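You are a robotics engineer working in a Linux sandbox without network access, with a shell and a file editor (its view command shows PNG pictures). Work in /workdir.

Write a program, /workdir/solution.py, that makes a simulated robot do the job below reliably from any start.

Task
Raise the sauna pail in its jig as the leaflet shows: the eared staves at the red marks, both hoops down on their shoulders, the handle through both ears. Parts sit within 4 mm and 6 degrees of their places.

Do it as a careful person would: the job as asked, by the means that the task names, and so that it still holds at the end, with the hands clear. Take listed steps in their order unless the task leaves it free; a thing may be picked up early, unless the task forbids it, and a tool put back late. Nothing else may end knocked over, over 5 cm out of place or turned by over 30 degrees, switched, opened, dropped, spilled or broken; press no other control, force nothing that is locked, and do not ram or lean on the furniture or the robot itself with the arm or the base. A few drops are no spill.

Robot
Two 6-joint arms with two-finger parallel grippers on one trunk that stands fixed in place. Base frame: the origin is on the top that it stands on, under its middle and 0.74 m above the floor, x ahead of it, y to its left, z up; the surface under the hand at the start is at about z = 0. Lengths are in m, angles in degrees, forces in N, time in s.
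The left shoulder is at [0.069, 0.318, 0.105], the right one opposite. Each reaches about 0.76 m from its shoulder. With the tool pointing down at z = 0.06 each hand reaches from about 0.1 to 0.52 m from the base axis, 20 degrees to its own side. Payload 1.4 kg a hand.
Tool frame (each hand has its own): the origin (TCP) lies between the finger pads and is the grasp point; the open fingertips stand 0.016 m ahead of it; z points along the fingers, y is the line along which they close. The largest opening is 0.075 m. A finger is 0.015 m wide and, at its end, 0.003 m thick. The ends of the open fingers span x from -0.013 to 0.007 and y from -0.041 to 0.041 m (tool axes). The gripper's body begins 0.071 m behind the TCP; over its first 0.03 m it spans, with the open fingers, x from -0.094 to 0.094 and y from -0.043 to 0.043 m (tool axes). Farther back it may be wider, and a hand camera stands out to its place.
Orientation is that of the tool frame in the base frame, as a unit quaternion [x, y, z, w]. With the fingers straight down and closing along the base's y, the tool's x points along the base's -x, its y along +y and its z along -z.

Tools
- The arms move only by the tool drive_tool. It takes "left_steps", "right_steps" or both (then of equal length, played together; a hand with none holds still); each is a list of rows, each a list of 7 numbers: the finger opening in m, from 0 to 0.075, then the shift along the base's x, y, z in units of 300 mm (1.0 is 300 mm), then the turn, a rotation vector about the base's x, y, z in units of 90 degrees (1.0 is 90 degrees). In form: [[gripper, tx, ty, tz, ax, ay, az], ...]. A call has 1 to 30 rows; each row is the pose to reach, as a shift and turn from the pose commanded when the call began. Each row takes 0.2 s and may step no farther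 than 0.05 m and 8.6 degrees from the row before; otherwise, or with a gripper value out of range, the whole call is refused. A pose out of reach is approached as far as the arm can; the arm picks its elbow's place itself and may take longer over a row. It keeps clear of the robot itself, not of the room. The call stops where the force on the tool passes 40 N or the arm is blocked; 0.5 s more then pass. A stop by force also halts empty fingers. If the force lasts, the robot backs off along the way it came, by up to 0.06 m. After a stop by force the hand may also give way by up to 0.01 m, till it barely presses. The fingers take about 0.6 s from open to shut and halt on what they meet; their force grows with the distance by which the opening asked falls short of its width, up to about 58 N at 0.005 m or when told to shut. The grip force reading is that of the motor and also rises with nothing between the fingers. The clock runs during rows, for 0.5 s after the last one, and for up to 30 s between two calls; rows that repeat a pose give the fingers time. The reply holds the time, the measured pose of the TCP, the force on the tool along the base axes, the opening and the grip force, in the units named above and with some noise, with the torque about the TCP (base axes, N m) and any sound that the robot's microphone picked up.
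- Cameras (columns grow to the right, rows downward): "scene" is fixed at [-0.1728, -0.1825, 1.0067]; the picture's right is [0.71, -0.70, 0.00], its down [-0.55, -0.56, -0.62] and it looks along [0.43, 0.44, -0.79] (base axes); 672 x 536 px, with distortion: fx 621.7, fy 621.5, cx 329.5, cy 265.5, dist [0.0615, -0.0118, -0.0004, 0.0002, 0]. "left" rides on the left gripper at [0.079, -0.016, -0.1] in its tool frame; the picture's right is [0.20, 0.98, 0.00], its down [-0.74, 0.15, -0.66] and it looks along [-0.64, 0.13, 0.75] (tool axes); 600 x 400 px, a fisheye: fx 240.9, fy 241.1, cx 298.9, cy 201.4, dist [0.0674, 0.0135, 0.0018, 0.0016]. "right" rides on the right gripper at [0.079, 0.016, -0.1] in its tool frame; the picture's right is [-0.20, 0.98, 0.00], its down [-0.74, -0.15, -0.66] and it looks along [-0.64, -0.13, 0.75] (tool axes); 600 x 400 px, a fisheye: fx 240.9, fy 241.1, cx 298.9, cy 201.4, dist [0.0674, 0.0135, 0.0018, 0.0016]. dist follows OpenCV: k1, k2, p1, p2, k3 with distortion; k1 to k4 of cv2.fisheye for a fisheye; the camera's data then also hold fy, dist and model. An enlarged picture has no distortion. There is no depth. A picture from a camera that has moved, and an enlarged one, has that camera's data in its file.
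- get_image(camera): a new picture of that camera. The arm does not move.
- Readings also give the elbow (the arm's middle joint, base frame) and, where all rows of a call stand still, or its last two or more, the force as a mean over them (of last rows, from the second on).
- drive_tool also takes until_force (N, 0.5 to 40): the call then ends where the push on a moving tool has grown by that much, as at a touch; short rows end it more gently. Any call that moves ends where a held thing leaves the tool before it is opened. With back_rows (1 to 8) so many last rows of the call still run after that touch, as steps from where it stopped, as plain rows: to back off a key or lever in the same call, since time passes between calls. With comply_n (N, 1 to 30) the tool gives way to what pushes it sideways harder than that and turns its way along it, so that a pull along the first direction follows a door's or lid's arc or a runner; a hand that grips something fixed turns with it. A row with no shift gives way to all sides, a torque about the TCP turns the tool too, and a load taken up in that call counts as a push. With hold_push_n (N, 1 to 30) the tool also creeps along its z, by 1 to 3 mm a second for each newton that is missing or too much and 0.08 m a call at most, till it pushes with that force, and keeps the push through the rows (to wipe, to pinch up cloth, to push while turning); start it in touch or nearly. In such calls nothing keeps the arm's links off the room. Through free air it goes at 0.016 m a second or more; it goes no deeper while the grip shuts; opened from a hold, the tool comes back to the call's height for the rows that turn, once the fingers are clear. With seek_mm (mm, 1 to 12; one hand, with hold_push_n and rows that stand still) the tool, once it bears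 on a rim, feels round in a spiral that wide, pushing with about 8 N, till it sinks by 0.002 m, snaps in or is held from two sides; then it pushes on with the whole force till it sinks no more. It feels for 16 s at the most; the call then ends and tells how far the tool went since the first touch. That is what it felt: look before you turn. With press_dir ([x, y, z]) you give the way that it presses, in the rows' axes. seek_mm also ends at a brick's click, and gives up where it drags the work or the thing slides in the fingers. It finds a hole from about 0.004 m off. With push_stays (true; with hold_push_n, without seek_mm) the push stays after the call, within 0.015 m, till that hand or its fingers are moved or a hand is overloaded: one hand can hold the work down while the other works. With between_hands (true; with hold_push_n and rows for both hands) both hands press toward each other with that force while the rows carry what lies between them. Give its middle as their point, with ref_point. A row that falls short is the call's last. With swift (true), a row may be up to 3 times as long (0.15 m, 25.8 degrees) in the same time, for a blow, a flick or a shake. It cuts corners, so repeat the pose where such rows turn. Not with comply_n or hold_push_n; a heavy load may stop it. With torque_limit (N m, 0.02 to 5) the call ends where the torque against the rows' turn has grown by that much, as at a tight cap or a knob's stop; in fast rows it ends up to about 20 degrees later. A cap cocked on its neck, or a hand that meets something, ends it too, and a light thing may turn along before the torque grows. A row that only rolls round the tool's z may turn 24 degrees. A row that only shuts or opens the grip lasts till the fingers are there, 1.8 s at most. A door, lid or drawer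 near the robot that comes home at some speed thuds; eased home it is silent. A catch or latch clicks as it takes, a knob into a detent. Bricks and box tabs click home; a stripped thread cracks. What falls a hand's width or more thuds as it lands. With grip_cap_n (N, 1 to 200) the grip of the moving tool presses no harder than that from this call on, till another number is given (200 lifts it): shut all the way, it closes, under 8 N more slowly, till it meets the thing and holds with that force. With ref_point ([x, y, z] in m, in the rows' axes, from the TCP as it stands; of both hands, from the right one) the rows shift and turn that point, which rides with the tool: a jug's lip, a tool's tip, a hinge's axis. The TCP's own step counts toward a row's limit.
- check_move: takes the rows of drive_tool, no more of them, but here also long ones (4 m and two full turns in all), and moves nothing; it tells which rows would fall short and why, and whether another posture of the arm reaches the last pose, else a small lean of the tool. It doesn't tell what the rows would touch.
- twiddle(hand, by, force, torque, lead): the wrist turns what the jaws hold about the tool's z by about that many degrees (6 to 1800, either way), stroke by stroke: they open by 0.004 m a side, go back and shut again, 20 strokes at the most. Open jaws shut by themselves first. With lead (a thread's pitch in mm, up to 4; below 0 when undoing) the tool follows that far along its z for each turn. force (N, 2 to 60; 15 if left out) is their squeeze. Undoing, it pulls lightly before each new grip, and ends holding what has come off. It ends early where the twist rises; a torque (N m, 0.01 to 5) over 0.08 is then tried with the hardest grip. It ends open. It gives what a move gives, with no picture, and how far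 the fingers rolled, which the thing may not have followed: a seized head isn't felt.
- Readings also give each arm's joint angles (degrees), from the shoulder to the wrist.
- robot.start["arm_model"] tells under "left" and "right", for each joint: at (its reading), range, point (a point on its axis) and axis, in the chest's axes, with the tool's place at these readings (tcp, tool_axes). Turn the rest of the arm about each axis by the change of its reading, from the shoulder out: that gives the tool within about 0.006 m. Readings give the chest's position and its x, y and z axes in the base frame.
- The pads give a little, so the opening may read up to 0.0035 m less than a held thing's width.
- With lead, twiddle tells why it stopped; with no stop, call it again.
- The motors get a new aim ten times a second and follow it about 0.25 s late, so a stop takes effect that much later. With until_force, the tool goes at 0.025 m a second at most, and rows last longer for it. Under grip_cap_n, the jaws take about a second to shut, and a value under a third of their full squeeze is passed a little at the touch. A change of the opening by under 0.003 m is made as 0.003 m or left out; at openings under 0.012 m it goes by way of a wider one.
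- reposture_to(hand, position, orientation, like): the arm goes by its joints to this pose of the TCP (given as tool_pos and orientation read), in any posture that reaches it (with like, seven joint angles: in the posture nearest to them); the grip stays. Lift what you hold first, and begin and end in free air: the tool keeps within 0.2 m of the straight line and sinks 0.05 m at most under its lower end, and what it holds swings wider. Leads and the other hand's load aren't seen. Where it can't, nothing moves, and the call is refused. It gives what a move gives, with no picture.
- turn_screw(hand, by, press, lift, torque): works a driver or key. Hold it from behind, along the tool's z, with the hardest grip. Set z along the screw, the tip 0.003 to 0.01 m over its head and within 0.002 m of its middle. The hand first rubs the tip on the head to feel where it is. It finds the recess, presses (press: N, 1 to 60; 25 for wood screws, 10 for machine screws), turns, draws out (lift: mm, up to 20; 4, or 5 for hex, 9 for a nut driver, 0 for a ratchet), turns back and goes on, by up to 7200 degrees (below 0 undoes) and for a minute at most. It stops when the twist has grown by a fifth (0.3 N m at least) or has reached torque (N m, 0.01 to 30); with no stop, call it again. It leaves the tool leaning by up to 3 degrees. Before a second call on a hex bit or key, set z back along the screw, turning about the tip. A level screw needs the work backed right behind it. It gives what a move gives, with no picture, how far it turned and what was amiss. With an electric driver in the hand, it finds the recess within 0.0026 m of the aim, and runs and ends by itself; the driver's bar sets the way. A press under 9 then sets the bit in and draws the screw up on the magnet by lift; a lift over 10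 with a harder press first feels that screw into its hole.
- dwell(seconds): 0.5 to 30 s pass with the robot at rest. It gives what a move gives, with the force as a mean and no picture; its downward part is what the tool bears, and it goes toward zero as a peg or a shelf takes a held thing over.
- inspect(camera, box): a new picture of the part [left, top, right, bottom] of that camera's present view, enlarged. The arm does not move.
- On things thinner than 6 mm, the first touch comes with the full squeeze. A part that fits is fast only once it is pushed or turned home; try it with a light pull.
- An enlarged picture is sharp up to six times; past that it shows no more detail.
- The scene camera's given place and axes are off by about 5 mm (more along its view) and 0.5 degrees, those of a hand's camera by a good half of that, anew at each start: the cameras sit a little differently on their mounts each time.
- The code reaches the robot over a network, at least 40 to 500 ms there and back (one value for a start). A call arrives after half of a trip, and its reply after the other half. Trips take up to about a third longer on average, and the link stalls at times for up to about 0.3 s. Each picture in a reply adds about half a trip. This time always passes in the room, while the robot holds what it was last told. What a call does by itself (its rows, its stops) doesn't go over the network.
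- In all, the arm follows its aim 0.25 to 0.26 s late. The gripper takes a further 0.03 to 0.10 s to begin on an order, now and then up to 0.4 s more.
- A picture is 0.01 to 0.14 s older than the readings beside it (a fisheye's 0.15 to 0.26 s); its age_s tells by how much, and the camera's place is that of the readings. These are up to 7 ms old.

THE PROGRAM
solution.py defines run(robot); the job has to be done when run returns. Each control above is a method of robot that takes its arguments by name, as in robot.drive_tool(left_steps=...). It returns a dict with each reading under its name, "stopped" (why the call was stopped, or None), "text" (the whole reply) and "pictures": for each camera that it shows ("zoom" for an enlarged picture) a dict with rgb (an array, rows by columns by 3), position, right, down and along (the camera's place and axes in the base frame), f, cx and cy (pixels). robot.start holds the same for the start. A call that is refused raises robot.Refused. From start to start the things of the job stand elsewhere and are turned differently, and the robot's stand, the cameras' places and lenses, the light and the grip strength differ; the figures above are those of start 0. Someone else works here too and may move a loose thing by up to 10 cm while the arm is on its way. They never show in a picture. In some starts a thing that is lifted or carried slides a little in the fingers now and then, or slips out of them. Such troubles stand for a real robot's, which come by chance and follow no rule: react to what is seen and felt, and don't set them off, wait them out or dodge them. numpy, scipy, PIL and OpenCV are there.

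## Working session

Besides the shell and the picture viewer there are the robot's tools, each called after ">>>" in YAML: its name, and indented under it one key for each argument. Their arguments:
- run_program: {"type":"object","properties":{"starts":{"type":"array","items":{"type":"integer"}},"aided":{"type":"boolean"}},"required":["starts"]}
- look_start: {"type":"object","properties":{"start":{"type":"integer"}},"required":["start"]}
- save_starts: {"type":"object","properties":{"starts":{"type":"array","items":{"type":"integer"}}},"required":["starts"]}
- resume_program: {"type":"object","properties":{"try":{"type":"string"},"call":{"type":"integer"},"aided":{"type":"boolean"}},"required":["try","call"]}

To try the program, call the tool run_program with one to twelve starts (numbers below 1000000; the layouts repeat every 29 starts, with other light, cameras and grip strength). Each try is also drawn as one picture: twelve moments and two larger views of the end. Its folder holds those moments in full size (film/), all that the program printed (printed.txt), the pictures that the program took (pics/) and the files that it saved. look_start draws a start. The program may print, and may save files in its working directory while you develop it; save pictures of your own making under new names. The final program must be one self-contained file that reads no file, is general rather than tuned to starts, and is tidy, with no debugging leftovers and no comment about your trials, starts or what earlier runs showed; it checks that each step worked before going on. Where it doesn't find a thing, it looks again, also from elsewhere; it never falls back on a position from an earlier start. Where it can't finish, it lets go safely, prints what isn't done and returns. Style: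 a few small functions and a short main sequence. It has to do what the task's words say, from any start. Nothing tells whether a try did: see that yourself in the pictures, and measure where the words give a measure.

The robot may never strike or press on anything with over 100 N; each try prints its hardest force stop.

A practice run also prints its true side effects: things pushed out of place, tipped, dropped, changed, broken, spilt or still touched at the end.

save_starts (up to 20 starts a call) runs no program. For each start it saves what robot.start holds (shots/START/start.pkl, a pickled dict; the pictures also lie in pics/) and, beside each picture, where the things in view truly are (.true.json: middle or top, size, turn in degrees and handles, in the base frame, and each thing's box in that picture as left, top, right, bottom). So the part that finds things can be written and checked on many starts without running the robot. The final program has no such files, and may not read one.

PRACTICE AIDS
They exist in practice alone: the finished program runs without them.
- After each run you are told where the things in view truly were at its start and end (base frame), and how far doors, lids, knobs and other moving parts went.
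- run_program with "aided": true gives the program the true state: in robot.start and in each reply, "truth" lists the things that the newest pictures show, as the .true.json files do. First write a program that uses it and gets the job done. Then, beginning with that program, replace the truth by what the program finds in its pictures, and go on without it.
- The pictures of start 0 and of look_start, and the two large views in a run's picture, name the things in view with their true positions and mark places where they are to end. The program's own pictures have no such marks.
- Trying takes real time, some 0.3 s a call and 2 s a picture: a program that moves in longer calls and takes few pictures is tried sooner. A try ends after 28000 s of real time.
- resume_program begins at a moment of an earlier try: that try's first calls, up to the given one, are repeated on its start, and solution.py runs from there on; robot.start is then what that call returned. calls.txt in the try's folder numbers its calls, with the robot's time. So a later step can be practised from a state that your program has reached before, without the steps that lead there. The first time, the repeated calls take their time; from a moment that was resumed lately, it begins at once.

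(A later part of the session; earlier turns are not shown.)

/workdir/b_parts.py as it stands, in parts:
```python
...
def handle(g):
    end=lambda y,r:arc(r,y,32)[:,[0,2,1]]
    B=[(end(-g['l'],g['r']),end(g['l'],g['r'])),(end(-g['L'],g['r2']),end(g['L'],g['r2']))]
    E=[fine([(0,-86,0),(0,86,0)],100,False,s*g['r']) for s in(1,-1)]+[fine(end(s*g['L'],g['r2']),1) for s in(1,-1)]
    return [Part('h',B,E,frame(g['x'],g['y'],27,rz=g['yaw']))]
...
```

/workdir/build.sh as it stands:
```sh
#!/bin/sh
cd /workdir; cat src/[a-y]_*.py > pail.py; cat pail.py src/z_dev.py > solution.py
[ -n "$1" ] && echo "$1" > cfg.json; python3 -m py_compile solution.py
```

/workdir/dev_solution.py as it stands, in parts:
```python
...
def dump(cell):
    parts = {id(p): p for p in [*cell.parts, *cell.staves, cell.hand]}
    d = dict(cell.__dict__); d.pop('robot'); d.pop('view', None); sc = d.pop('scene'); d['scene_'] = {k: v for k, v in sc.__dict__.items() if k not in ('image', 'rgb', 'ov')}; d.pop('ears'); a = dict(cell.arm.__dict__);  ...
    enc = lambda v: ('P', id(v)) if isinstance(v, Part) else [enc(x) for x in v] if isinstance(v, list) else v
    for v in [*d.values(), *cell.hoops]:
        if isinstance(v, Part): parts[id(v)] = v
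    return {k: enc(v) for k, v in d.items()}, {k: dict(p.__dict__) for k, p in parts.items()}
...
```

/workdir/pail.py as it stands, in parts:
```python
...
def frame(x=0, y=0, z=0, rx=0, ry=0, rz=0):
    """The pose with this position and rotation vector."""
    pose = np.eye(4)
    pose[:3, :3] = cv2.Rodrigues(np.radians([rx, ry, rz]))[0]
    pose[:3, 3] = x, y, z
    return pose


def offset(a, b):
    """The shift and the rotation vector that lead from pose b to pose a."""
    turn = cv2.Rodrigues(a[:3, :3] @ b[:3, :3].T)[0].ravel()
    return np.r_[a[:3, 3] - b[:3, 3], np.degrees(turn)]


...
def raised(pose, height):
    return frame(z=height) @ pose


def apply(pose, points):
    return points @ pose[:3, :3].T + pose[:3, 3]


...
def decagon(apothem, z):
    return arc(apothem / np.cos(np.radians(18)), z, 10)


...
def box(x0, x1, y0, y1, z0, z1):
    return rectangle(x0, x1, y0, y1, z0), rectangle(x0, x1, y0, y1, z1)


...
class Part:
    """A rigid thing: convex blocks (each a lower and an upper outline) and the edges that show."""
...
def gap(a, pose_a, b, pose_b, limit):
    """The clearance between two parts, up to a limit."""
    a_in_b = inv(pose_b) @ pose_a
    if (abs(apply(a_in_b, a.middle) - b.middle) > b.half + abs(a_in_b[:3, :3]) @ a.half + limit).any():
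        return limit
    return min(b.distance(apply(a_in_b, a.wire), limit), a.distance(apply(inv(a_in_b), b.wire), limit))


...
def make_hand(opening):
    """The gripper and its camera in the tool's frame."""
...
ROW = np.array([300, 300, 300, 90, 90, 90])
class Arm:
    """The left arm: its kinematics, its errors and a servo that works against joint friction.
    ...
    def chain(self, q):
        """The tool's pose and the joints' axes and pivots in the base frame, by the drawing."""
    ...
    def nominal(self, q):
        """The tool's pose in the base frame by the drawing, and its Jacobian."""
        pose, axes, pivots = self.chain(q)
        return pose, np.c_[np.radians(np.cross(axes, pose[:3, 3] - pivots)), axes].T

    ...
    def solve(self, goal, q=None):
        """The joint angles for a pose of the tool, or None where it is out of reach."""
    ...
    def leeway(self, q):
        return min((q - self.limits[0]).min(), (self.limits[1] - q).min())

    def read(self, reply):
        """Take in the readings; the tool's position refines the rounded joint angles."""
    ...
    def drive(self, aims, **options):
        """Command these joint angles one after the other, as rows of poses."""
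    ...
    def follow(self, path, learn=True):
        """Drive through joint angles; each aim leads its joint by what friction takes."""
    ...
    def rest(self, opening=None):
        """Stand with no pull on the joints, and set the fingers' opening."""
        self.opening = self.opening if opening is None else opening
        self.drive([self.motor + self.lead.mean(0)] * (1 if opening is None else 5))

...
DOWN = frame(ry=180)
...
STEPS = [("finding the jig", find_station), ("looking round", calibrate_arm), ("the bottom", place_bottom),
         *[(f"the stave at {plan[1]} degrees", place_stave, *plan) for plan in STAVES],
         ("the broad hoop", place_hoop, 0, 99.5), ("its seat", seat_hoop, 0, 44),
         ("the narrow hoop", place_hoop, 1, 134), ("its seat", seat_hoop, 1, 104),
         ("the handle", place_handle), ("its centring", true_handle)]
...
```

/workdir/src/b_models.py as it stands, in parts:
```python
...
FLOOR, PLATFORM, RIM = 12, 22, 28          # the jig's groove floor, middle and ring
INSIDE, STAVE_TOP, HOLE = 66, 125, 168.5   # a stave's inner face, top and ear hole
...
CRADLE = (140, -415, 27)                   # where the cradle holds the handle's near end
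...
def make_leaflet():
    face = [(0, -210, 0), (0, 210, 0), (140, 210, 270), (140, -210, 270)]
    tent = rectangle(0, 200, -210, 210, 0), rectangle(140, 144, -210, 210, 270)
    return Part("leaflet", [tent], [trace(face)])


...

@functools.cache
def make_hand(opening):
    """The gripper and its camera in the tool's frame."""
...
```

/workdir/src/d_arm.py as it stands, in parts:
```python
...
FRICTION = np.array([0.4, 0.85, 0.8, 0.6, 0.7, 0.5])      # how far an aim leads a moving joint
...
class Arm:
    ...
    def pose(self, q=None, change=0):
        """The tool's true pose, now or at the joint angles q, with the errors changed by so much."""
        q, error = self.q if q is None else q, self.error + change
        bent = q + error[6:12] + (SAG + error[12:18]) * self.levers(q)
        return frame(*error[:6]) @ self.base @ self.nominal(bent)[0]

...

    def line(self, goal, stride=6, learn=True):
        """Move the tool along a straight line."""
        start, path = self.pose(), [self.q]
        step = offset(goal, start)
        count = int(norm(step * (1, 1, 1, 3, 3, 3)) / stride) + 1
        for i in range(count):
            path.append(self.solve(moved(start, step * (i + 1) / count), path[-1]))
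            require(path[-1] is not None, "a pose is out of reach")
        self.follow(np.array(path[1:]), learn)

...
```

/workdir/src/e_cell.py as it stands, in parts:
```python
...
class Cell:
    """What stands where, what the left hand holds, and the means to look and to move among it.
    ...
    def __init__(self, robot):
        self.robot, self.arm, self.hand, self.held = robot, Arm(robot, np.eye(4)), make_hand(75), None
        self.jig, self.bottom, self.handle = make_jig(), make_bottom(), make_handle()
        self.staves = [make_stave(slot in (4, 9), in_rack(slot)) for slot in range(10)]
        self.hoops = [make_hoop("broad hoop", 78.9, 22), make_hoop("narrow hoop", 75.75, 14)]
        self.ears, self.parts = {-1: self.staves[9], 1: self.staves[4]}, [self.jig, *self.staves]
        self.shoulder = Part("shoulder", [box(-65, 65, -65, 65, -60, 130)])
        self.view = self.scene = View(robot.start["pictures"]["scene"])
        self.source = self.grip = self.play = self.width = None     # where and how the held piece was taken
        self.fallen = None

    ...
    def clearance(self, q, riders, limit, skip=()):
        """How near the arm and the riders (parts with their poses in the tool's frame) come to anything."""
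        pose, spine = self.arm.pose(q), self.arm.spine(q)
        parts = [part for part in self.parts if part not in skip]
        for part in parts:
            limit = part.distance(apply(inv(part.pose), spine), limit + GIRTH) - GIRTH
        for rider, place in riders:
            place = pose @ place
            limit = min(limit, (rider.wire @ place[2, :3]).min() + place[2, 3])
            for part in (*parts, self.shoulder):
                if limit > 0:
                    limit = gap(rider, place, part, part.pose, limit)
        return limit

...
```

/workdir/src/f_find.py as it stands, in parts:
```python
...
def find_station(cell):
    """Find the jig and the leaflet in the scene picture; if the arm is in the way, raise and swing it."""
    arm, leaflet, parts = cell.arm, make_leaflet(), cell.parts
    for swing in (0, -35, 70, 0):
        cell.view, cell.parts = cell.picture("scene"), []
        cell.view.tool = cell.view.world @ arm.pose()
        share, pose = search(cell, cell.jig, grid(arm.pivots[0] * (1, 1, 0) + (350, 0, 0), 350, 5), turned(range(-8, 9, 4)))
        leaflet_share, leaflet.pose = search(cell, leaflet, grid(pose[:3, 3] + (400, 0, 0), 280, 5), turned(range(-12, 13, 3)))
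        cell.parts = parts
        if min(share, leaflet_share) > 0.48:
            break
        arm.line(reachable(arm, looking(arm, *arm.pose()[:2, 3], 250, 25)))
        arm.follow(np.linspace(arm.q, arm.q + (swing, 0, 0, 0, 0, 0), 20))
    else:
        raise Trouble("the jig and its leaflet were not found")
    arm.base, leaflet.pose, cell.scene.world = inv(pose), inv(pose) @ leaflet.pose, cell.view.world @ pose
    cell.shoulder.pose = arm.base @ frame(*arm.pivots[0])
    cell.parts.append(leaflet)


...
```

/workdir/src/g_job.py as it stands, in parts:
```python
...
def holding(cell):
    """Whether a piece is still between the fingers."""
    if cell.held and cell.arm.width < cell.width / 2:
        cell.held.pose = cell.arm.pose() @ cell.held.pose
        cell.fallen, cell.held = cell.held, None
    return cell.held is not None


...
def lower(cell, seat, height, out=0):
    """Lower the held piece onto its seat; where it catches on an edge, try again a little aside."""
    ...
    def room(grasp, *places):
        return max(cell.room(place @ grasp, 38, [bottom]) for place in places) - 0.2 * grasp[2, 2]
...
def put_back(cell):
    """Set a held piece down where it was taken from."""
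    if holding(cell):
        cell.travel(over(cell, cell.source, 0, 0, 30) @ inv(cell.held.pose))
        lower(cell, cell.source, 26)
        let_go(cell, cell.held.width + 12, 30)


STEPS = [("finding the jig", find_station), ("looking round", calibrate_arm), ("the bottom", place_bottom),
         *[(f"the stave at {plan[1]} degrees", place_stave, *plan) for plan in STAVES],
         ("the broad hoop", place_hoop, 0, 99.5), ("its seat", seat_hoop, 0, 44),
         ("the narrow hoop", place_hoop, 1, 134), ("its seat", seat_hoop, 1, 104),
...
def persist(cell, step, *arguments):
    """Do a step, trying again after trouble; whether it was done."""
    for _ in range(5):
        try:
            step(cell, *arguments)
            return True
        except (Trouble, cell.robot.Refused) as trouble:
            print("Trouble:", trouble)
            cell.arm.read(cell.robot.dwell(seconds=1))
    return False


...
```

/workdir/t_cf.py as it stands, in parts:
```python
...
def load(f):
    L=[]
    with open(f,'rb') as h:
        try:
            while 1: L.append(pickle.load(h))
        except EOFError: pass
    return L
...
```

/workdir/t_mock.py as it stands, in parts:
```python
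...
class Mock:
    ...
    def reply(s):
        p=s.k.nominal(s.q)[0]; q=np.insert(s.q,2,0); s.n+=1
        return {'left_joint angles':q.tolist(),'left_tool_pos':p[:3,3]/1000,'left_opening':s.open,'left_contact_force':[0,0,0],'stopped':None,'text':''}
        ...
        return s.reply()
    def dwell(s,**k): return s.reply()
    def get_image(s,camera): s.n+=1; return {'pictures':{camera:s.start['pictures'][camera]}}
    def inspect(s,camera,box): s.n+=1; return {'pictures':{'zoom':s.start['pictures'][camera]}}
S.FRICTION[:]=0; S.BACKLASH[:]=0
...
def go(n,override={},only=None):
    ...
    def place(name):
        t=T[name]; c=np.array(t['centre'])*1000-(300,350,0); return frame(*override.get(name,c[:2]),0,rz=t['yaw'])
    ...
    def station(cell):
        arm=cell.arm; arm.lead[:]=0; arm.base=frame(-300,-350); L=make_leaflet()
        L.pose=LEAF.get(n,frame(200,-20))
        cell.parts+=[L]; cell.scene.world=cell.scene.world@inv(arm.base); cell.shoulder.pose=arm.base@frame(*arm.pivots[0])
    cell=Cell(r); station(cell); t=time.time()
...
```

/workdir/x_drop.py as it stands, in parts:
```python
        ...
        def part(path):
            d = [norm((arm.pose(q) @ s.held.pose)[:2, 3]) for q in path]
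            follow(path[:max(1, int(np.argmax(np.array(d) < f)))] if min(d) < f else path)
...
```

>>> run_program:
  starts: [106]
  aided: true

```text
start 106: the program ran to its end; ended at 38 s after 24 calls; force stops 0; side effects: none; picture: runs/045_start106/film.png
truly, at the start (base frame, m): pail bottom middle [0.459, 0.709, 0.025], turned -79.0 degrees; plain stave middle [0.226, 0.52, 0.069], turned -90.0 degrees; plain stave middle [0.278, 0.52, 0.069], turned -90.0 degrees; plain stave middle [0.33, 0.52, 0.069], turned -90.0 degrees; plain stave middle [0.382, 0.52, 0.069], turned -90.0 degrees; eared stave middle [0.434, 0.52, 0.1], turned -90.0 degrees; plain stave middle [0.226, 0.18, 0.069], turned -90.0 degrees; plain stave middle [0.278, 0.18, 0.069], turned -90.0 degrees; plain stave middle [0.33, 0.18, 0.069], turned -90.0 degrees; plain stave middle [0.382, 0.18, 0.069], turned -90.0 degrees; eared stave middle [0.434, 0.18, 0.1], turned -90.0 degrees; broad hoop middle [0.199, 0.693, 0.011], turned -65.0 degrees; narrow hoop middle [0.175, 0.049, 0.007], turned -94.0 degrees; pail handle middle [0.44, 0.025, 0.027], turned -90.0 degrees; new leather middle [0.3, -0.365, 0.008], turned -90.0 degrees; new leather middle [0.25, -0.44, 0.008], turned -90.0 degrees
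truly, at the end (base frame, m): pail bottom middle [0.459, 0.709, 0.025], turned -79.0 degrees; plain stave middle [0.226, 0.52, 0.069], turned -90.0 degrees; plain stave middle [0.278, 0.52, 0.069], turned -90.0 degrees; plain stave middle [0.33, 0.52, 0.069], turned -90.0 degrees; plain stave middle [0.382, 0.52, 0.069], turned -90.0 degrees; eared stave middle [0.434, 0.52, 0.1], turned -90.0 degrees; plain stave middle [0.226, 0.18, 0.069], turned -90.0 degrees; plain stave middle [0.278, 0.18, 0.069], turned -90.0 degrees; plain stave middle [0.33, 0.18, 0.069], turned -90.0 degrees; plain stave middle [0.382, 0.18, 0.069], turned -90.0 degrees; eared stave middle [0.434, 0.18, 0.1], turned -90.0 degrees; broad hoop middle [0.199, 0.693, 0.011], turned -65.0 degrees; narrow hoop middle [0.108, 0.091, 0.007], turned -94.0 degrees; pail handle middle [0.44, 0.025, 0.027], turned -90.0 degrees; new leather middle [0.3, -0.365, 0.008], turned -90.0 degrees; new leather middle [0.25, -0.44, 0.008], turned -90.0 degrees
tool's z of: [110.0, 0.0]"] 
540 aim-motor [-0.09  1.24  1.36 -1.41  0.12 -0.1 ] was [-0.07  1.56  1.3  -1.3  -0.01  0.19] pos [145.18 108.07  25.32] F [ 0.  -0.4  1.6]
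check every row is in reach
   text ["left joints allow a turn about the tool's z of: [110.0, 0.0]"] 
541 aim-motor [-0.1   1.49  1.51 -1.52  0.13 -0.1 ] was [-0.07  1.81  1.46 -1.39 -0.01  0.19] pos [145.1  108.16  25.23] F [-0.6  0.3  1. ]
   text ["left joints allow a turn about the tool's z of: [110.0, 0.0]"] 
542 aim-motor [-0.11  1.76  1.61 -1.59  0.12 -0.11] was [-0.06  2.05  1.6  -1.49 -0.01  0.19] pos [145.09 108.31  25.11] F [-0.3 -0.5  2.3]
   text ["left joints allow a turn about the tool's z of: [110.0, 0.0]"] 
543 aim-motor [-0.1   2.01  1.7  -1.7   0.12 -0.1 ] was [-0.06  2.29  1.67 -1.6  -0.01  0.2 ] pos [145.09 108.39  25.09] F [-0.3 -0.1  0.4]
check every row is in reach
   text ["left joints allow a turn about the tool's z of: [110.0, 0.0]"] 
544 aim-motor [-0.1   2.19  1.7  -1.79  0.12 -0.11] was [-0.07  2.49  1.66 -1.72 -0.    0.2 ] pos [145.09 108.41  25.03] F [0.1 1.1 0.9]
   text ["left joints allow a turn about the tool's z of: [110.0, 0.0]"] 
545 aim-motor [-0.09  2.32  0.18 -0.61  0.1   0.75] was [ 0.02  2.41  0.17 -0.5  -0.    0.95] pos [145.05 109.6   24.44] F [ 0.   1.8 -0.8]
   text ["left joints allow a turn about the tool's z of: [130.0, -10.0]"] 
549 aim-motor [-0.19  0.36  0.44 -0.23  0.29  0.34] was [-0.2   0.06  0.35 -0.72  0.2   0.53] pos [147.12 108.98  64.98] F [-0.9  0.2 -1.4]
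   text ["left joints allow a turn about the tool's z of: [120.0, -10.0]"] 
551 aim-motor [ 0.23  1.88  2.08 -1.88  0.24  0.58] was [ 0.14  1.88  1.68 -2.08  0.14  0.78] pos [145.4  109.11  57.46] F [0.1 0.2 0.8]
reposture t: 38.1
left_tool_pos: [0.1467, 0.1044, 0.0745]
left_orientation: [-0.122, 0.937, 0.001, 0.326]
left_contact_force: [0.3, -0.6, -0.2]
left_moment: [-0.03, 0.05, -0.02]
left_opening: 0.0184
left_grip_force: 0.1
left_joint angles: [84.7, -14.0, 0.0, 130.3, 65.6, 128.0, 100.3]
left_elbow: [0.056, 0.3429, 0.3611]
right_tool_pos: [0.3977, -0.2952, 0.1228]
right_orientation: [0.004, 1.0, 0.004, -0.01]
right_contact_force: [-0.3, -0.4, -0.7]
right_moment: [0.0, 0.0, -0.02]
right_opening: 0.0749
right_grip_force: 0.0
right_joint angles: [0.5, 25.9, 0.0, 73.5, 81.8, 89.5, 0.8]
right_elbow: [0.1948, -0.2989, 0.343]
chest position: [0.0001, 0.0001, 0.1048]
chest axes: [[1.0, 0.0, 0.0], [0.0, 1.0, 0.0], [ 0.19 -0.32 -0.99  1.23 -0.09  0.1 ]
== end: call 3, 51s cpu 1 0:0
```

```bash
cd /workdir; cut -c1-420 runs/045_start106/printed.txt | head -24; cat runs/045_start106/calls.txt | tail -5
```

```text
   text ["left joints allow a turn about the tool's z of: [200.0, -50.0]"] ['stopped', 'text', 't', "left joints allow a turn about the tool's z of", 'truth', 'pictures']
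   text ["left joints allow a turn about the tool's z of: [120.0, 0.0]"] 
531 aim-motor [ 0.5  -0.58  0.55 -0.45  1.08  1.03] was [ 0.37 -0.68  0.72 -0.57  1.01  0.74] pos [144.62 103.08  47.08] F [ 0.2 -1.7  0.3]
   text ["left joints allow a turn about the tool's z of: [120.0, -10.0]"] 
533 aim-motor [-0.31 -0.75 -0.49  0.58  0.15 -0.44] was [-0.39 -0.62 -0.44  0.78  0.01 -0.54] pos [145.75 113.54  47.26] F [-0.8 -0.5 -0.9]
   text ["left joints allow a turn about the tool's z of: [110.0, -10.0]"] 
534 aim-motor [-0.08  0.64  0.74 -1.01 -0.08 -0.15] was [ 0.04  0.33  0.92 -1.03 -0.19 -0.25] pos [145.35 106.67  43.92] F [-0.5 -0.5  1.3]
   text ["left joints allow a turn about the tool's z of: [110.0, -10.0]"] 
535 aim-motor [-0.1   0.64  0.69 -0.67 -0.08 -0.23] was [ 0.    0.38  0.88 -0.73 -0.19 -0.42] pos [145.28 107.17  38.29] F [-0.1 -0.3  0.8]
   text ["left joints allow a turn about the tool's z of: [110.0, -10.0]"] 
536 aim-motor [-0.19  0.8   0.46 -0.64 -0.24  0.24] was [ 0.02  0.56  0.62 -0.52 -0.34  0.83] pos [144.92 108.31  32.77] F [0.8 0.6 1.5]
   text ["left joints allow a turn about the tool's z of: [110.0, 0.0]"] 
537 aim-motor [-0.17  0.36  0.61 -0.74 -0.31 -0.91] was [-0.11  0.56  0.56 -0.58 -0.38 -0.52] pos [144.87 108.71  27.25] F [0.5 0.5 2.1]
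check every row is in reach
   text ["left joints allow a turn about the tool's z of: [110.0, 0.0]"] 
538 aim-motor [-0.06  0.82  1.01 -1.22 -0.16 -0.85] was [-0.06  1.08  1.03 -1.17 -0.27 -0.54] pos [145.15 108.05  25.55] F [-0.2 -0.1  0.4]
   text ["left joints allow a turn about the tool's z of: [110.0, 0.0]"] 
539 aim-motor [-0.09  1.02  1.2  -1.29  0.11 -0.04] was [-0.07  1.34  1.14 -1.18 -0.03  0.26] pos [145.17 107.98  25.33] F [-0.3 -0.7  1.3]
   text ["left joints allow a turn about the tool's z of: [110.0, 0.0]"] 
540 aim-motor [-0.09  1.24  1.36 -1.41  0.12 -0.1 ] was [-0.07  1.56  1.3  -1.3  -0.01  0.19] pos [145.18 108.07  25.32] F [ 0.  -0.4  1.6]
check every row is in reach
   text ["left joints allow a turn about the tool's z of: [110.0, 0.0]"] 
541 aim-motor [-0.1   1.49  1.51 -1.52  0.13 -0.1 ] was [-0.07  1.81  1.46 -1.39 -0.01  0.19] pos [145.1  108.16  25.23] F [-0.6  0.3  1. ]
   text ["left joints allow a turn about the tool's z of: [110.0, 0.0]"] 
20 33.2 s drive_tool
21 34.1 s drive_tool
22 36.1 s drive_tool
23 37.3 s drive_tool
24 38.1 s reposture_to
```

```bash
cd /workdir; cat > x_reach.py <<'E'
def probe(cell):
    arm = cell.arm; raw = cell.robot.r
    S_ = {e['n']: e for e in pickle.load(open('/workdir/runs/044_start106/servo.pkl', 'rb'))}
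    arm.follow(np.linspace(arm.q, [arm.q[0], -10, 70, 80, 90, arm.q[5]], 15))
    arm.follow(np.linspace(arm.q, S_[527]['q'], 25))
    arm.rest(18)
    row = lambda p: [0.018, *(offset(p, arm.aim) / ROW).tolist()]
    P = arm.nominal(S_[537]['q'])[0]
    for dz in (20, 0, -10, -20, -40):
        print(dz, raw.check_move(left_steps=[row(raised(P, 100)), row(raised(P, dz))])['text'][:300])
    out = []; rng = np.random.default_rng(1)
    while len(out) < 220:
        T = frame(rng.uniform(60, 200), rng.uniform(-60, 170), rng.choice([18, 25, 40, 70, 130]), rz=rng.uniform(-90, 60)) @ frame(ry=-38) @ DOWN
        q = arm.solve(T)
        if q is None or arm.leeway(q) < 5: continue
        w = apply(T, cell.hand.wire); r = norm(w[:, :2], axis=1).min()
        if not 30 < r < 130: continue
        t = raw.check_move(left_steps=[row(frame(0, 40, 80) @ T), row(T)])['text']; out.append((T, q, t))
    pickle.dump(out, open('reach.pkl', 'wb'))
    for n in (531, 533, 534, 535, 536, 537, 538, 539, 540, 541, 542, 543, 544, 545, 549, 551):
        arm.drive(S_[n]['aims'])
    def test(name):
        for d in (1, -1):
            for _ in range(2): aim = arm.motor + d * np.array([0, 2, -3, 4, 0, 0]); arm.drive([aim, aim])
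            print(name, 'aim-motor', aim - arm.motor)
    arm.drive(np.linspace(arm.motor, S_[527]['q'], 20)); test('before')
    o = raw.dwell(seconds=1); arm.read(o); m = arm.motor.copy()
    try:
        o = raw.reposture_to(hand='left', position=o['left_tool_pos'], orientation=o['left_orientation'], like=o['left_joint angles'])
        arm.read(o); arm.aim = arm.nominal(m)[0]; print('reposture moved', arm.motor - m, o['t'], o['left_opening'])
    except raw.Refused as r: print('refused', r)
    test('after')
STEPS[:] = [('probe', probe)]
E
./build.sh '{"keep":0,"extra":"/workdir/x_reach.py"}'
```

```text
(no output)
```

>>> run_program:
  starts: [106]
  aided: true

```text
start 106: the program ran to its end; ended at 68 s after 256 calls; force stops 0; side effects: none; picture: runs/046_start106/film.png
truly, at the start (base frame, m): pail bottom middle [0.459, 0.709, 0.025], turned -79.0 degrees; plain stave middle [0.226, 0.52, 0.069], turned -90.0 degrees; plain stave middle [0.278, 0.52, 0.069], turned -90.0 degrees; plain stave middle [0.33, 0.52, 0.069], turned -90.0 degrees; plain stave middle [0.382, 0.52, 0.069], turned -90.0 degrees; eared stave middle [0.434, 0.52, 0.1], turned -90.0 degrees; plain stave middle [0.226, 0.18, 0.069], turned -90.0 degrees; plain stave middle [0.278, 0.18, 0.069], turned -90.0 degrees; plain stave middle [0.33, 0.18, 0.069], turned -90.0 degrees; plain stave middle [0.382, 0.18, 0.069], turned -90.0 degrees; eared stave middle [0.434, 0.18, 0.1], turned -90.0 degrees; broad hoop middle [0.199, 0.693, 0.011], turned -65.0 degrees; narrow hoop middle [0.175, 0.049, 0.007], turned -94.0 degrees; pail handle middle [0.44, 0.025, 0.027], turned -90.0 degrees; new leather middle [0.3, -0.365, 0.008], turned -90.0 degrees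; new leather middle [0.25, -0.44, 0.008], turned -90.0 degrees
truly, at the end (base frame, m): pail bottom middle [0.459, 0.709, 0.025], turned -79.0 degrees; plain stave middle [0.226, 0.52, 0.069], turned -90.0 degrees; plain stave middle [0.278, 0.52, 0.069], turned -90.0 degrees; plain stave middle [0.33, 0.52, 0.069], turned -90.0 degrees; plain stave middle [0.382, 0.52, 0.069], turned -90.0 degrees; eared stave middle [0.434, 0.52, 0.1], turned -90.0 degrees; plain stave middle [0.226, 0.18, 0.069], turned -90.0 degrees; plain stave middle [0.278, 0.18, 0.069], turned -90.0 degrees; plain stave middle [0.33, 0.18, 0.069], turned -90.0 degrees; plain stave middle [0.382, 0.18, 0.069], turned -90.0 degrees; eared stave middle [0.434, 0.18, 0.1], turned -90.0 degrees; broad hoop middle [0.199, 0.693, 0.011], turned -65.0 degrees; narrow hoop middle [0.175, 0.049, 0.007], turned -94.0 degrees; pail handle middle [0.44, 0.025, 0.027], turned -90.0 degrees; new leather middle [0.3, -0.365, 0.008], turned -90.0 degrees; new leather middle [0.25, -0.44, 0.008], turned -90.0 degrees
20 every row is in reach
0 every row is in reach
-10 left hand would fall short: row 2 (row 2: the arm would meet the robot's body; short by 0.003 m and 0.0 degrees; no clear posture reaches the last pose from here; it does with the tool turned by [-11.0, -3.0, -9.0] degrees about the base axes)
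-20 left hand would fall short: row 2 (row 2: the arm would meet the robot's body; short by 0.014 m and 0.0 degrees; no clear posture reaches the last pose from here; it does with the tool turned by [-11.0, -3.0, -9.0] degrees about the base axes)
-40 left hand would fall short: row 2 (row 2: the arm would meet the robot's body; short by 0.033 m and 0.0 degrees; no clear posture reaches the last pose from here; it does with the tool turned by [-11.0, -3.0, -9.0] degrees about the base axes)
before aim-motor [-0.07 -2.26  4.89 -2.67  0.09 -0.29]
before aim-motor [-0.16 -3.05  6.9  -4.24 -0.02 -0.2 ]
reposture moved [-0.1  -0.05  0.01 -0.02 -0.   -0.  ] 64.2 0.0184
   !! 26 None ['left hand out of reach, approached as far as the arm can: row 1 (row 1: joint 4 at its end (1 is at the shoulder); short by 0.004 m and 2.0 degrees)']
after aim-motor [-0.    2.   -3.01  3.98  0.   -0.  ]
after aim-motor [ 0.05  0.8  -2.13  2.27 -0.03 -0.09]
== end: call 29, 125s cpu 4 0:0
```

```bash
cd /workdir; cat > t_body.py <<'E'
import pickle,numpy as np
from pail import *
np.set_printoptions(precision=1,suppress=True,linewidth=200)
D=pickle.load(open('runs/046_start106/reach.pkl','rb')); hand=make_hand(18)
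rows=[]
for T,q,t in D:
    bad='row 2 (row 2' in t or 'row 2:' in t or 'rows 1' in t; body="robot's body" in t
    if 'every row' not in t and not body: continue
    if body and not bad: continue
    rows.append((apply(T,hand.wire),body,T,t))
print(len(D),len(rows),sum(r[1] for r in rows)); print({t[:90] for _,_,t in D if 'every' not in t and 'row 2 (row 2' not in t})
def dist(w,R,H,r):
    rad=norm(w[:,:2],axis=1); return min(np.hypot(np.maximum(rad-R,0),np.maximum(w[:,2]-H,0)).min(),(rad-r).min())
res=[]
for R in range(20,110,5):
    for H in (10,20,30,40,60,80,120,1000):
        for r in range(10,R+1,5):
            d=np.array([dist(w[::3],R,H,r) for w,*_ in rows]); b=np.array([x[1] for x in rows])
            m=d[b].max(); res.append(((d[~b]<m).sum(),R,H,r,round(m,1)))
print(*sorted(res)[:12],sep='\n')
for w,b,T,t in sorted(rows,key=lambda e:-norm(e[0][:,:2],axis=1).min()):
    i=norm(w[:,:2],axis=1).argmin()
    if b and norm(w[i,:2])>50: print('bad',norm(w[i,:2]).round(),w[i],'tcp',T[:3,3],t.split('short by ')[-1][:8])
E
timeout 300 python3 t_body.py | head -50
```

```text
220 189 9
{'left hand would fall short: row 1, 2 (row 1: joint 4 at its end (1 is at the shoulder); sh', "left hand would fall short: row 1, 2 (row 1: the arm would meet the robot's body; short by", 'left hand would fall short: row 1 (row 1: joint 4 at its end (1 is at the shoulder); short'}
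(np.int64(137), 100, 40, 10, np.float64(59.5))
(np.int64(137), 105, 40, 10, np.float64(54.9))
(np.int64(137), 105, 40, 15, np.float64(54.9))
(np.int64(138), 105, 30, 10, np.float64(59.5))
(np.int64(139), 100, 40, 15, np.float64(59.5))
(np.int64(139), 105, 40, 20, np.float64(54.9))
(np.int64(140), 95, 30, 10, np.float64(68.2))
(np.int64(140), 95, 40, 10, np.float64(64.2))
(np.int64(140), 100, 30, 10, np.float64(63.8))
(np.int64(140), 105, 30, 15, np.float64(59.5))
(np.int64(141), 90, 40, 10, np.float64(69.0))
(np.int64(141), 100, 30, 15, np.float64(63.8))
bad 135.0 [ 96.3  94.4 103.3] tcp [130.8 120.6  25. ] 0.018 m 
bad 119.0 [ 71.6  95.  160.9] tcp [ 97.2 145.2  70. ] 0.089 m 
bad 119.0 [111.3  41.3 129.7] tcp [151.1  79.5  18. ] 0.086 m 
bad 109.0 [ 47.2  98.1 151.7] tcp [ 68.  149.2  40. ] 0.036 m 
bad 107.0 [ 90.8  57.5 143.5] tcp [133.8  69.9  25. ] 0.014 m 
bad 103.0 [ 94.3  42.5 151.7] tcp [134.1  80.7  40. ] 0.077 m 
bad 86.0 [ 72.4  45.6 181.7] tcp [113.4  82.4  70. ] 0.037 m 
```

```bash
cd /workdir; cat > t_body.py <<'E'
import pickle,numpy as np
from pail import *
np.set_printoptions(precision=0,suppress=True,linewidth=220)
D=pickle.load(open('runs/046_start106/reach.pkl','rb')); hand=make_hand(18)
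st=pickle.load(open('shots/0/start.pkl','rb'))
class R: start=st
arm=Arm(R,np.eye(4))
def feat(T,q):
    w=apply(T,hand.wire); cam=apply(T,np.array([86,-16,-102.])); piv=arm.chain(q)[2]
    return f"tcp {T[:3,3]} cam {cam} r0 {norm(w[:,:2],axis=1).min():.0f} rS {norm(w[:,:2]-(69,318),axis=1).min():.0f} camlow {w[hand.wire[:,2]<-60][:,2].min():.0f} wrist {piv[3]} {piv[4]} q {q}"
for T,q,t in D:
    if "robot's body" in t: print('BAD',t[28:38],t.split('short by ')[1][:6],feat(T,q))
ok=[(T,q) for T,q,t in D if 'every' in t]
print(len(ok))
for key in (lambda e:norm(apply(e[0],hand.wire)[:,:2],axis=1).min(),lambda e:norm(apply(e[0],hand.wire)[:,:2]-(69,318),axis=1).min()):
    for T,q in sorted(ok,key=key)[:6]: print('ok ',feat(T,q))
    print()
q=np.array([84.9,-8.8,137.9,55.3,128,101.4]); print('106',feat(arm.nominal(q)[0],q))
E
timeout 300 python3 t_body.py
```

```text
BAD row 1, 2 ( 0.054  tcp [ 82. 163.  40.] cam [ 28. 283.  67.] r0 128 rS 29 camlow 39 wrist [ 61. 272. 257.] [ 63. 196. 223.] q [ 88. -66. 159.  49. 100.  12.]
BAD row 1, 2 ( 0.054  tcp [ 96. 116.  18.] cam [ 38. 233.  45.] r0 96 rS 56 camlow 17 wrist [ 68. 224. 235.] [ 77. 148. 201.] q [ 84. -46. 162.  26.  98.  10.]
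BAD row 2 (row 0.018  tcp [131. 121.  25.] cam [ 28. 203.  52.] r0 135 rS 90 camlow 24 wrist [ 76. 209. 245.] [ 89. 136. 205.] q [ 80. -41. 158.  29. 110.  28.]
BAD row 2 (row 0.077  tcp [134.  81.  40.] cam [107. 209.  67.] r0 103 rS 83 camlow 39 wrist [110. 188. 258.] [141. 119. 222.] q [ 66. -32. 152.  23.  78. -15.]
BAD row 2 (row 0.086  tcp [151.  79.  18.] cam [124. 208.  45.] r0 119 rS 90 camlow 17 wrist [124. 185. 237.] [160. 119. 200.] q [ 61. -26. 155.  16.  75. -19.]
BAD row 1, 2 ( 0.005  tcp [111.  67.  25.] cam [ 94. 198.  52.] r0 75 rS 92 camlow 24 wrist [ 97. 177. 243.] [119. 105. 208.] q [ 73. -29. 154.  17.  80. -13.]
BAD row 1, 2 ( 0.028  tcp [141. 127.  40.] cam [ 57. 229.  67.] r0 145 rS 56 camlow 39 wrist [ 88. 226. 257.] [116. 155. 223.] q [ 69. -46. 157.  32.  97.   9.]
BAD row 1, 2 ( 0.004  tcp [147.  74.  18.] cam [107. 199.  45.] r0 116 rS 95 camlow 17 wrist [116. 181. 235.] [148. 112. 201.] q [ 65. -26. 155.  14.  81. -11.]
BAD row 2 (row 0.089  tcp [ 97. 145.  70.] cam [ 73. 275.  97.] r0 119 rS 14 camlow 69 wrist [ 77. 254. 288.] [104. 183. 252.] q [ 69. -57. 152.  48.  79. -14.]
BAD row 2 (row 0.004  tcp [121. -49.  25.] cam [30. 46. 52.] r0 32 rS 241 camlow 24 wrist [ 78.  46. 246.] [ 83. -28. 206.] q [ 86.   3. 130.  13. 110.  27.]
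BAD row 1, 2 ( 0.057  tcp [105. 138.  25.] cam [ 41. 253.  52.] r0 119 rS 37 camlow 24 wrist [ 70. 245. 242.] [ 85. 170. 208.] q [ 79. -55. 162.  35.  97.   9.]
BAD row 1, 2 ( 0.004  tcp [124.  78.  40.] cam [ 75. 200.  67.] r0 97 rS 86 camlow 39 wrist [ 93. 187. 257.] [115. 114. 223.] q [ 74. -33. 153.  22.  89.  -1.]
BAD row 2 (row 0.014  tcp [134.  70.  25.] cam [ 51. 172.  52.] r0 107 rS 113 camlow 24 wrist [ 88. 170. 243.] [104.  96. 207.] q [ 78. -27. 153.  17. 102.  16.]
BAD row 1, 2 ( 0.08 m tcp [ 67. 159.  25.] cam [-15. 262.  52.] r0 117 rS 52 camlow 24 wrist [ 42. 248. 249.] [ 20. 183. 201.] q [109. -55. 160.  48. 119.  43.]
BAD row 1, 2 ( 0.012  tcp [119.  92.  40.] cam [ 81. 219.  67.] r0 97 rS 71 camlow 39 wrist [ 93. 202. 257.] [117. 129. 223.] q [ 71. -38. 155.  25.  84.  -7.]
BAD row 1, 2 ( 0.046  tcp [131. 155.  25.] cam [ 70. 272.  52.] r0 149 rS 14 camlow 24 wrist [ 84. 258. 242.] [122. 191. 208.] q [ 60. -58. 162.  37.  84.  -7.]
BAD row 2 (row 0.037  tcp [113.  82.  70.] cam [ 90. 212.  97.] r0 86 rS 78 camlow 69 wrist [ 95. 192. 287.] [119. 120. 253.] q [ 72. -37. 147.  32.  81. -12.]
BAD row 2 (row 0.01 m tcp [132.  72.  18.] cam [ 1. 54. 45.] r0 34 rS 204 camlow 17 wrist [ 64.  71. 251.] [ 65.  31. 177.] q [ 89.  -3. 135.  48. 128.  90.]
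BAD row 2 (row 0.036  tcp [ 68. 149.  40.] cam [ -9. 256.  67.] r0 109 rS 56 camlow 39 wrist [ 44. 243. 263.] [ 26. 175. 218.] q [105. -54. 157.  47. 116.  38.]
BAD row 1, 2 ( 0.016  tcp [115.  73.  25.] cam [ 71. 197.  52.] r0 86 rS 89 camlow 24 wrist [ 89. 183. 242.] [107. 109. 208.] q [ 76. -31. 155.  17.  89.  -1.]
BAD row 1, 2 ( 0.035  tcp [126. 110.  18.] cam [ 34. 204.  45.] r0 124 rS 87 camlow 17 wrist [ 77. 206. 237.] [ 91. 132. 199.] q [ 80. -39. 160.  24. 106.  22.]
180
ok  tcp [192.  -6.  40.] cam [63. 19. 67.] r0 31 rS 255 camlow 39 wrist [121.  42. 267.] [136. -21. 214.] q [ 77.   3. 124.  30. 122.  53.]
ok  tcp [177. -47.  40.] cam [ 46. -50.  67.] r0 33 rS 317 camlow 39 wrist [108. -26. 272.] [115. -79. 207.] q [ 82.  16. 108.  45. 127.  72.]
ok  tcp [193. -24.  40.] cam [ 63. -10.  67.] r0 34 rS 281 camlow 39 wrist [122.  15. 269.] [135. -45. 212.] q [ 78.   9. 118.  35. 124.  59.]
ok  tcp [188. -51.  70.] cam [ 61. -19.  97.] r0 34 rS 295 camlow 69 wrist [119.   2. 297.] [132. -62. 245.] q [ 79.   9. 111.  37. 122.  51.]
ok  tcp [194.  -7.  25.] cam [ 63. -12.  52.] r0 34 rS 280 camlow 24 wrist [123.  15. 256.] [135. -39. 193.] q [ 78.  10. 120.  37. 126.  68.]
ok  tcp [136.  87.  25.] cam [ 8. 56. 52.] r0 35 rS 194 camlow 24 wrist [ 69.  75. 257.] [ 70.  40. 181.] q [ 88.  -5. 134.  54. 128.  95.]

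ok  tcp [ 87. 129. 130.] cam [ 36. 251. 157.] r0 101 rS 41 camlow 129 wrist [ 65. 240. 347.] [ 71. 163. 313.] q [ 85. -50. 137.  55.  97.   9.]
ok  tcp [ 63. 130. 130.] cam [ 26. 256. 157.] r0 88 rS 41 camlow 129 wrist [ 55. 242. 347.] [ 49. 165. 313.] q [ 94. -50. 137.  56.  98.  11.]
ok  tcp [132. 113. 130.] cam [ 67. 228. 157.] r0 123 rS 56 camlow 129 wrist [ 90. 219. 347.] [116. 147. 313.] q [ 70. -43. 136.  49.  91.   2.]
ok  tcp [ 99. 150.  25.] cam [ -6. 230.  52.] r0 133 rS 67 camlow 24 wrist [ 53. 230. 250.] [ 47. 162. 201.] q [ 95. -49. 159.  44. 119.  44.]
ok  tcp [128.  95. 130.] cam [ 94. 222. 157.] r0 105 rS 69 camlow 129 wrist [101. 203. 347.] [131. 133. 313.] q [ 67. -39. 134.  47.  81. -12.]
ok  tcp [ 90. 100. 130.] cam [ 31. 218. 157.] r0 81 rS 73 camlow 129 wrist [ 65. 208. 348.] [ 69. 132. 313.] q [ 87. -42. 135.  50. 100.  13.]

106 tcp [146. 108.  26.] cam [22. 62. 54.] r0 36 rS 174 camlow 24 wrist [ 78.  93. 258.] [ 81.  60. 181.] q [ 85.  -9. 138.  55. 128. 101.]
```

View /workdir/runs/045_start106/film.png

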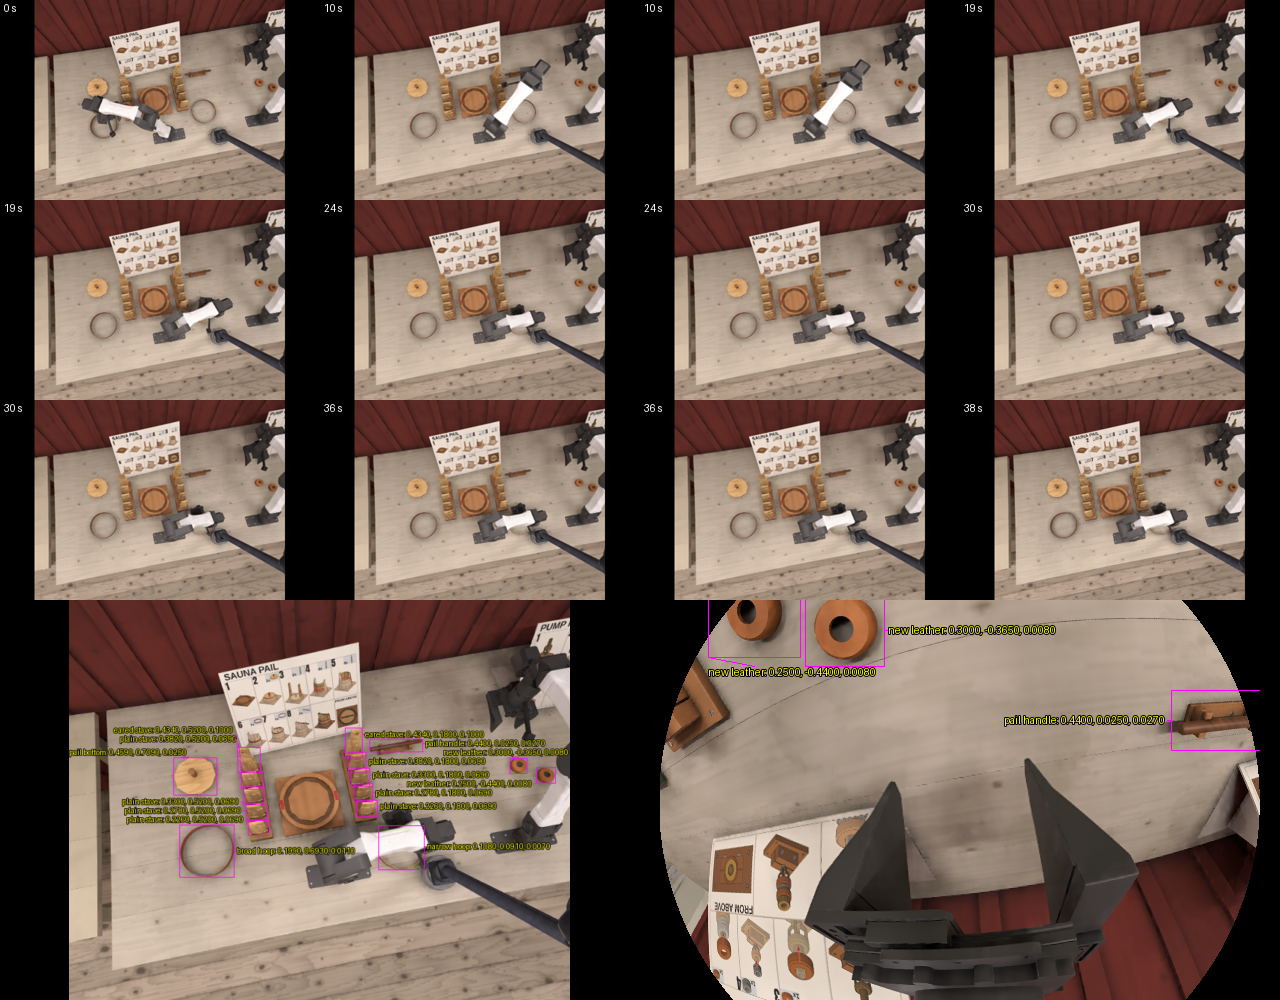

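```bash
cd /workdir; grep -n "shoulder" src/*.py t_mock.py | cut -c1-170; python3 - <<'E'
def sub(p,a,b):
    s=open(p).read(); assert s.count(a)==1,(p,a); open(p,'w').write(s.replace(a,b))
sub('src/b_models.py','''@functools.cache
def make_hand''','''def make_body(x, y, z):
    """The robot's own post and the base of the left arm, whose shoulder is at this place."""
    post = [(decagon(65, 0), decagon(65, 35)), (decagon(25, 0), decagon(25, 450))]
    return [Part("post", post), Part("arm base", [box(x - 65, x + 65, y - 75, y + 75, z - 60, z + 130)])]


@functools.cache
def make_hand''')
sub('src/e_cell.py','''        self.shoulder = Part("shoulder", [box(-65, 65, -65, 65, -60, 130)])
''','''        self.body = make_body(*self.arm.pivots[0])
''')
sub('src/e_cell.py',"for part in (*parts, self.shoulder):","for part in (*parts, *self.body):")
sub('src/f_find.py','''    cell.shoulder.pose = arm.base @ frame(*arm.pivots[0])
''','''    for part in cell.body:
        part.pose = arm.base
''')
sub('t_mock.py',"cell.shoulder.pose=arm.base@frame(*arm.pivots[0])","[setattr(p,'pose',arm.base) for p in cell.body]")
sub('src/d_arm.py','''    def line(self, goal''','''    def recover(self):
        """Command the arm anew to where it stands: an aim that the robot cuts short shifts all later ones."""
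        self.read(self.robot.dwell(seconds=1))
        self.lead, pose = (self.lead + (-FRICTION, FRICTION)) / 2, self.nominal(self.motor)[0]
        with contextlib.suppress(self.robot.Refused):
            self.read(self.robot.reposture_to(hand="left", position=(pose[:3, 3] / 1000).tolist(),
                                              orientation=Rotation.from_matrix(pose[:3, :3]).as_quat().tolist(),
                                              like=np.insert(self.motor, 2, 0).tolist()))
            self.aim = pose

    def line(self, goal''')
sub('src/g_job.py',"            cell.arm.read(cell.robot.dwell(seconds=1))\n","            cell.arm.recover()\n")
sub('src/g_job.py','''        lower(cell, cell.source, 26)
''','''        try:
            lower(cell, cell.source, 26)
        except Trouble:
            if not holding(cell):
                return
            cell.arm.line(cell.source @ inv(cell.held.pose), 2, False)
''')
sub('t_mock.py',"    def dwell(s,**k): return s.reply()\n","    def dwell(s,**k): return s.reply()\n    def reposture_to(s,**k): s.aim=s.k.nominal(s.q)[0]; return s.reply()\n")
E
./build.sh; cat > t_post.py <<'E'
from t_mock import *
r=Mock(3); cell=Cell(r); arm=cell.arm; arm.base=frame(-300,-350); [setattr(p,'pose',arm.base) for p in cell.body]
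print(arm.pivots[0])
L=make_leaflet(); L.pose=frame(200,-20); cell.parts=[cell.jig,L,cell.handle]; cell.handle.pose=frame(*CRADLE)
for k,s in enumerate(cell.staves): s.pose=frame(rz=36*k+18)@frame(INSIDE,0,FLOOR); cell.parts.append(s)
out=[]
for which,places in ((1,[(175,49),(181,14),(183,6),(227,32),(300,0),(150,60),(130,50),(150,0),(150,-50),(110,55),(200,60),(200,-80),(120,-100),(145,-10),(105,120)]),(0,[(168,659),(199,693),(100,640),(120,560),(90,600),(260,670)])):
  hoop=cell.hoops[which]
  pinch = frame(hoop.inner + 0.9, 6, hoop.height + 4.5, rz=-90) @ DOWN @ frame(ry=-38)
  for x,y in places:
    poses=[frame(x-300,y-350,rz=t) for t in range(0,360,15)]; R=[cell.room(p@pinch,18,[hoop]) for p in poses]
    T=poses[int(np.argmax(R))]@pinch; q=arm.solve(T); out.append(((x,y),q))
    print((x,y),round(max(R),2),'q',q,'gaps',[round(gap(make_hand(18),T,p,p.pose,99)) for p in (*cell.body,cell.jig)],'cam',apply(inv(arm.base)@T,np.array([86,-16,-102.])))
pickle.dump(out,open('v/post.pkl','wb'))
E
timeout 500 python3 t_post.py
```

```text
src/d_arm.py:54:        """Points along the middle of the arm, from above the shoulder to the wrist."""
src/e_cell.py:40:        self.shoulder = Part("shoulder", [box(-65, 65, -65, 65, -60, 130)])
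src/e_cell.py:120:            for part in (*parts, self.shoulder):
src/f_find.py:43:    cell.shoulder.pose = arm.base @ frame(*arm.pivots[0])
src/g_job.py:186:def seat_hoop(cell, which, shoulder):
src/g_job.py:188:    arm, hoop, seat = cell.arm, cell.hoops[which], frame(z=shoulder)
src/g_job.py:194:        tip = frame(0, side * (hoop.inner - 0.5), shoulder + hoop.height, rx=-side * 32) @ frame(ry=-31)
src/g_job.py:196:        above = raised(tool, hoop.pose[2, 3] - shoulder + 12)
t_mock.py:49:        cell.parts+=[L]; cell.scene.world=cell.scene.world@inv(arm.base); cell.shoulder.pose=arm.base@frame(*arm.pivots[0])
[ 60.1 300.1  64.1]
(175, 49) -0.44 q [ 52.28  24.2  101.6   60.08  51.93 -99.77] gaps [86, 99, 38] cam [323.59  64.76  45.93]
(181, 14) -0.43 q [ 70.19 -15.3  146.23  24.71 120.73  48.58] gaps [32, 54, 24] cam [ 64.78 107.93  45.93]
(183, 6) -0.43 q [ 52.26  25.14 100.18  48.81  51.88 -80.82] gaps [99, 99, 41] cam [322.45  59.68  45.93]
(227, 32) -0.43 q [ 44.68  28.64  94.8   56.63  51.52 -90.41] gaps [99, 99, 24] cam [366.45  85.68  45.93]
(300, 0) -0.43 q [ 63.02  13.08 116.76  52.4  128.42  93.83] gaps [37, 99, 47] cam [151.41 -15.76  45.93]
(150, 60) -0.43 q [ 84.35 -20.49 148.04  47.94 128.26  82.84] gaps [36, 40, 37] cam [ 13.43 120.65  45.93]
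(130, 50) -0.43 q [ 83.28 -26.24 151.88  38.02 125.32  63.18] gaps [52, 28, 32] cam [ 13.78 143.93  45.93]
(150, 0) -0.43 q [ 59.77  28.06  95.7   56.24  51.52 -90.29] gaps [83, 99, 71] cam [298.59  15.76  45.93]
(150, -50) -0.43 q [ 58.51  15.63 115.66  20.01  63.17 -39.7 ] gaps [99, 99, 42] cam [243.93  66.22  45.93]
(110, 55) -0.43 q [ 61.03  14.3  115.19  49.55  51.52 -88.7 ] gaps [23, 99, 34] cam [258.59  70.76  45.93]
(200, 60) -0.46 q [  48.08   26.59   98.17   64.31   52.49 -105.  ] gaps [99, 99, 32] cam [348.59  75.76  45.93]
(200, -80) -0.43 q [ 67.56   4.95 129.27  13.57 112.29  31.21] gaps [18, 95, 70] cam [112.06  40.81  45.93]
(120, -100) -0.43 q [ 66.31  21.1  108.63  18.42  67.11 -32.26] gaps [99, 99, 87] cam [213.93  16.22  45.93]
(145, -10) -0.43 q [ 61.16  29.05  94.17  55.69  51.53 -88.54] gaps [83, 99, 74] cam [293.59   5.76  45.93]
(105, 120) -0.46 q [ 43.01 -18.68 148.    30.26  56.68 -55.98] gaps [79, 40, 3] cam [198.93 236.22  45.93]
(168, 659) -0.16 q [-89.66  10.88 120.68  13.79  72.06 -24.18] gaps [99, 99, 87] cam [ 44.46 572.63  53.93]
(199, 693) -0.16 q [-84.9   17.73 112.01  14.43  74.82 -20.09] gaps [99, 99, 92] cam [ 75.46 606.63  53.93]
(100, 640) -0.16 q [-101.81    9.01  122.24   18.09   65.49  -35.18] gaps [99, 99, 99] cam [-23.54 553.63  53.93]
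(120, 560) -0.16 q [-92.33  19.46 106.29  55.92  51.55 -92.96] gaps [99, 99, 61] cam [-16.57 623.8   53.93]
(90, 600) -0.16 q [-82.37 -19.88 147.39  26.79 119.64  45.89] gaps [99, 34, 30] cam [141.45 458.32  53.93]
(260, 670) -0.16 q [-76.28  20.85 107.37  17.54  71.15 -25.58] gaps [99, 99, 60] cam [118.32 618.55  53.93]
```

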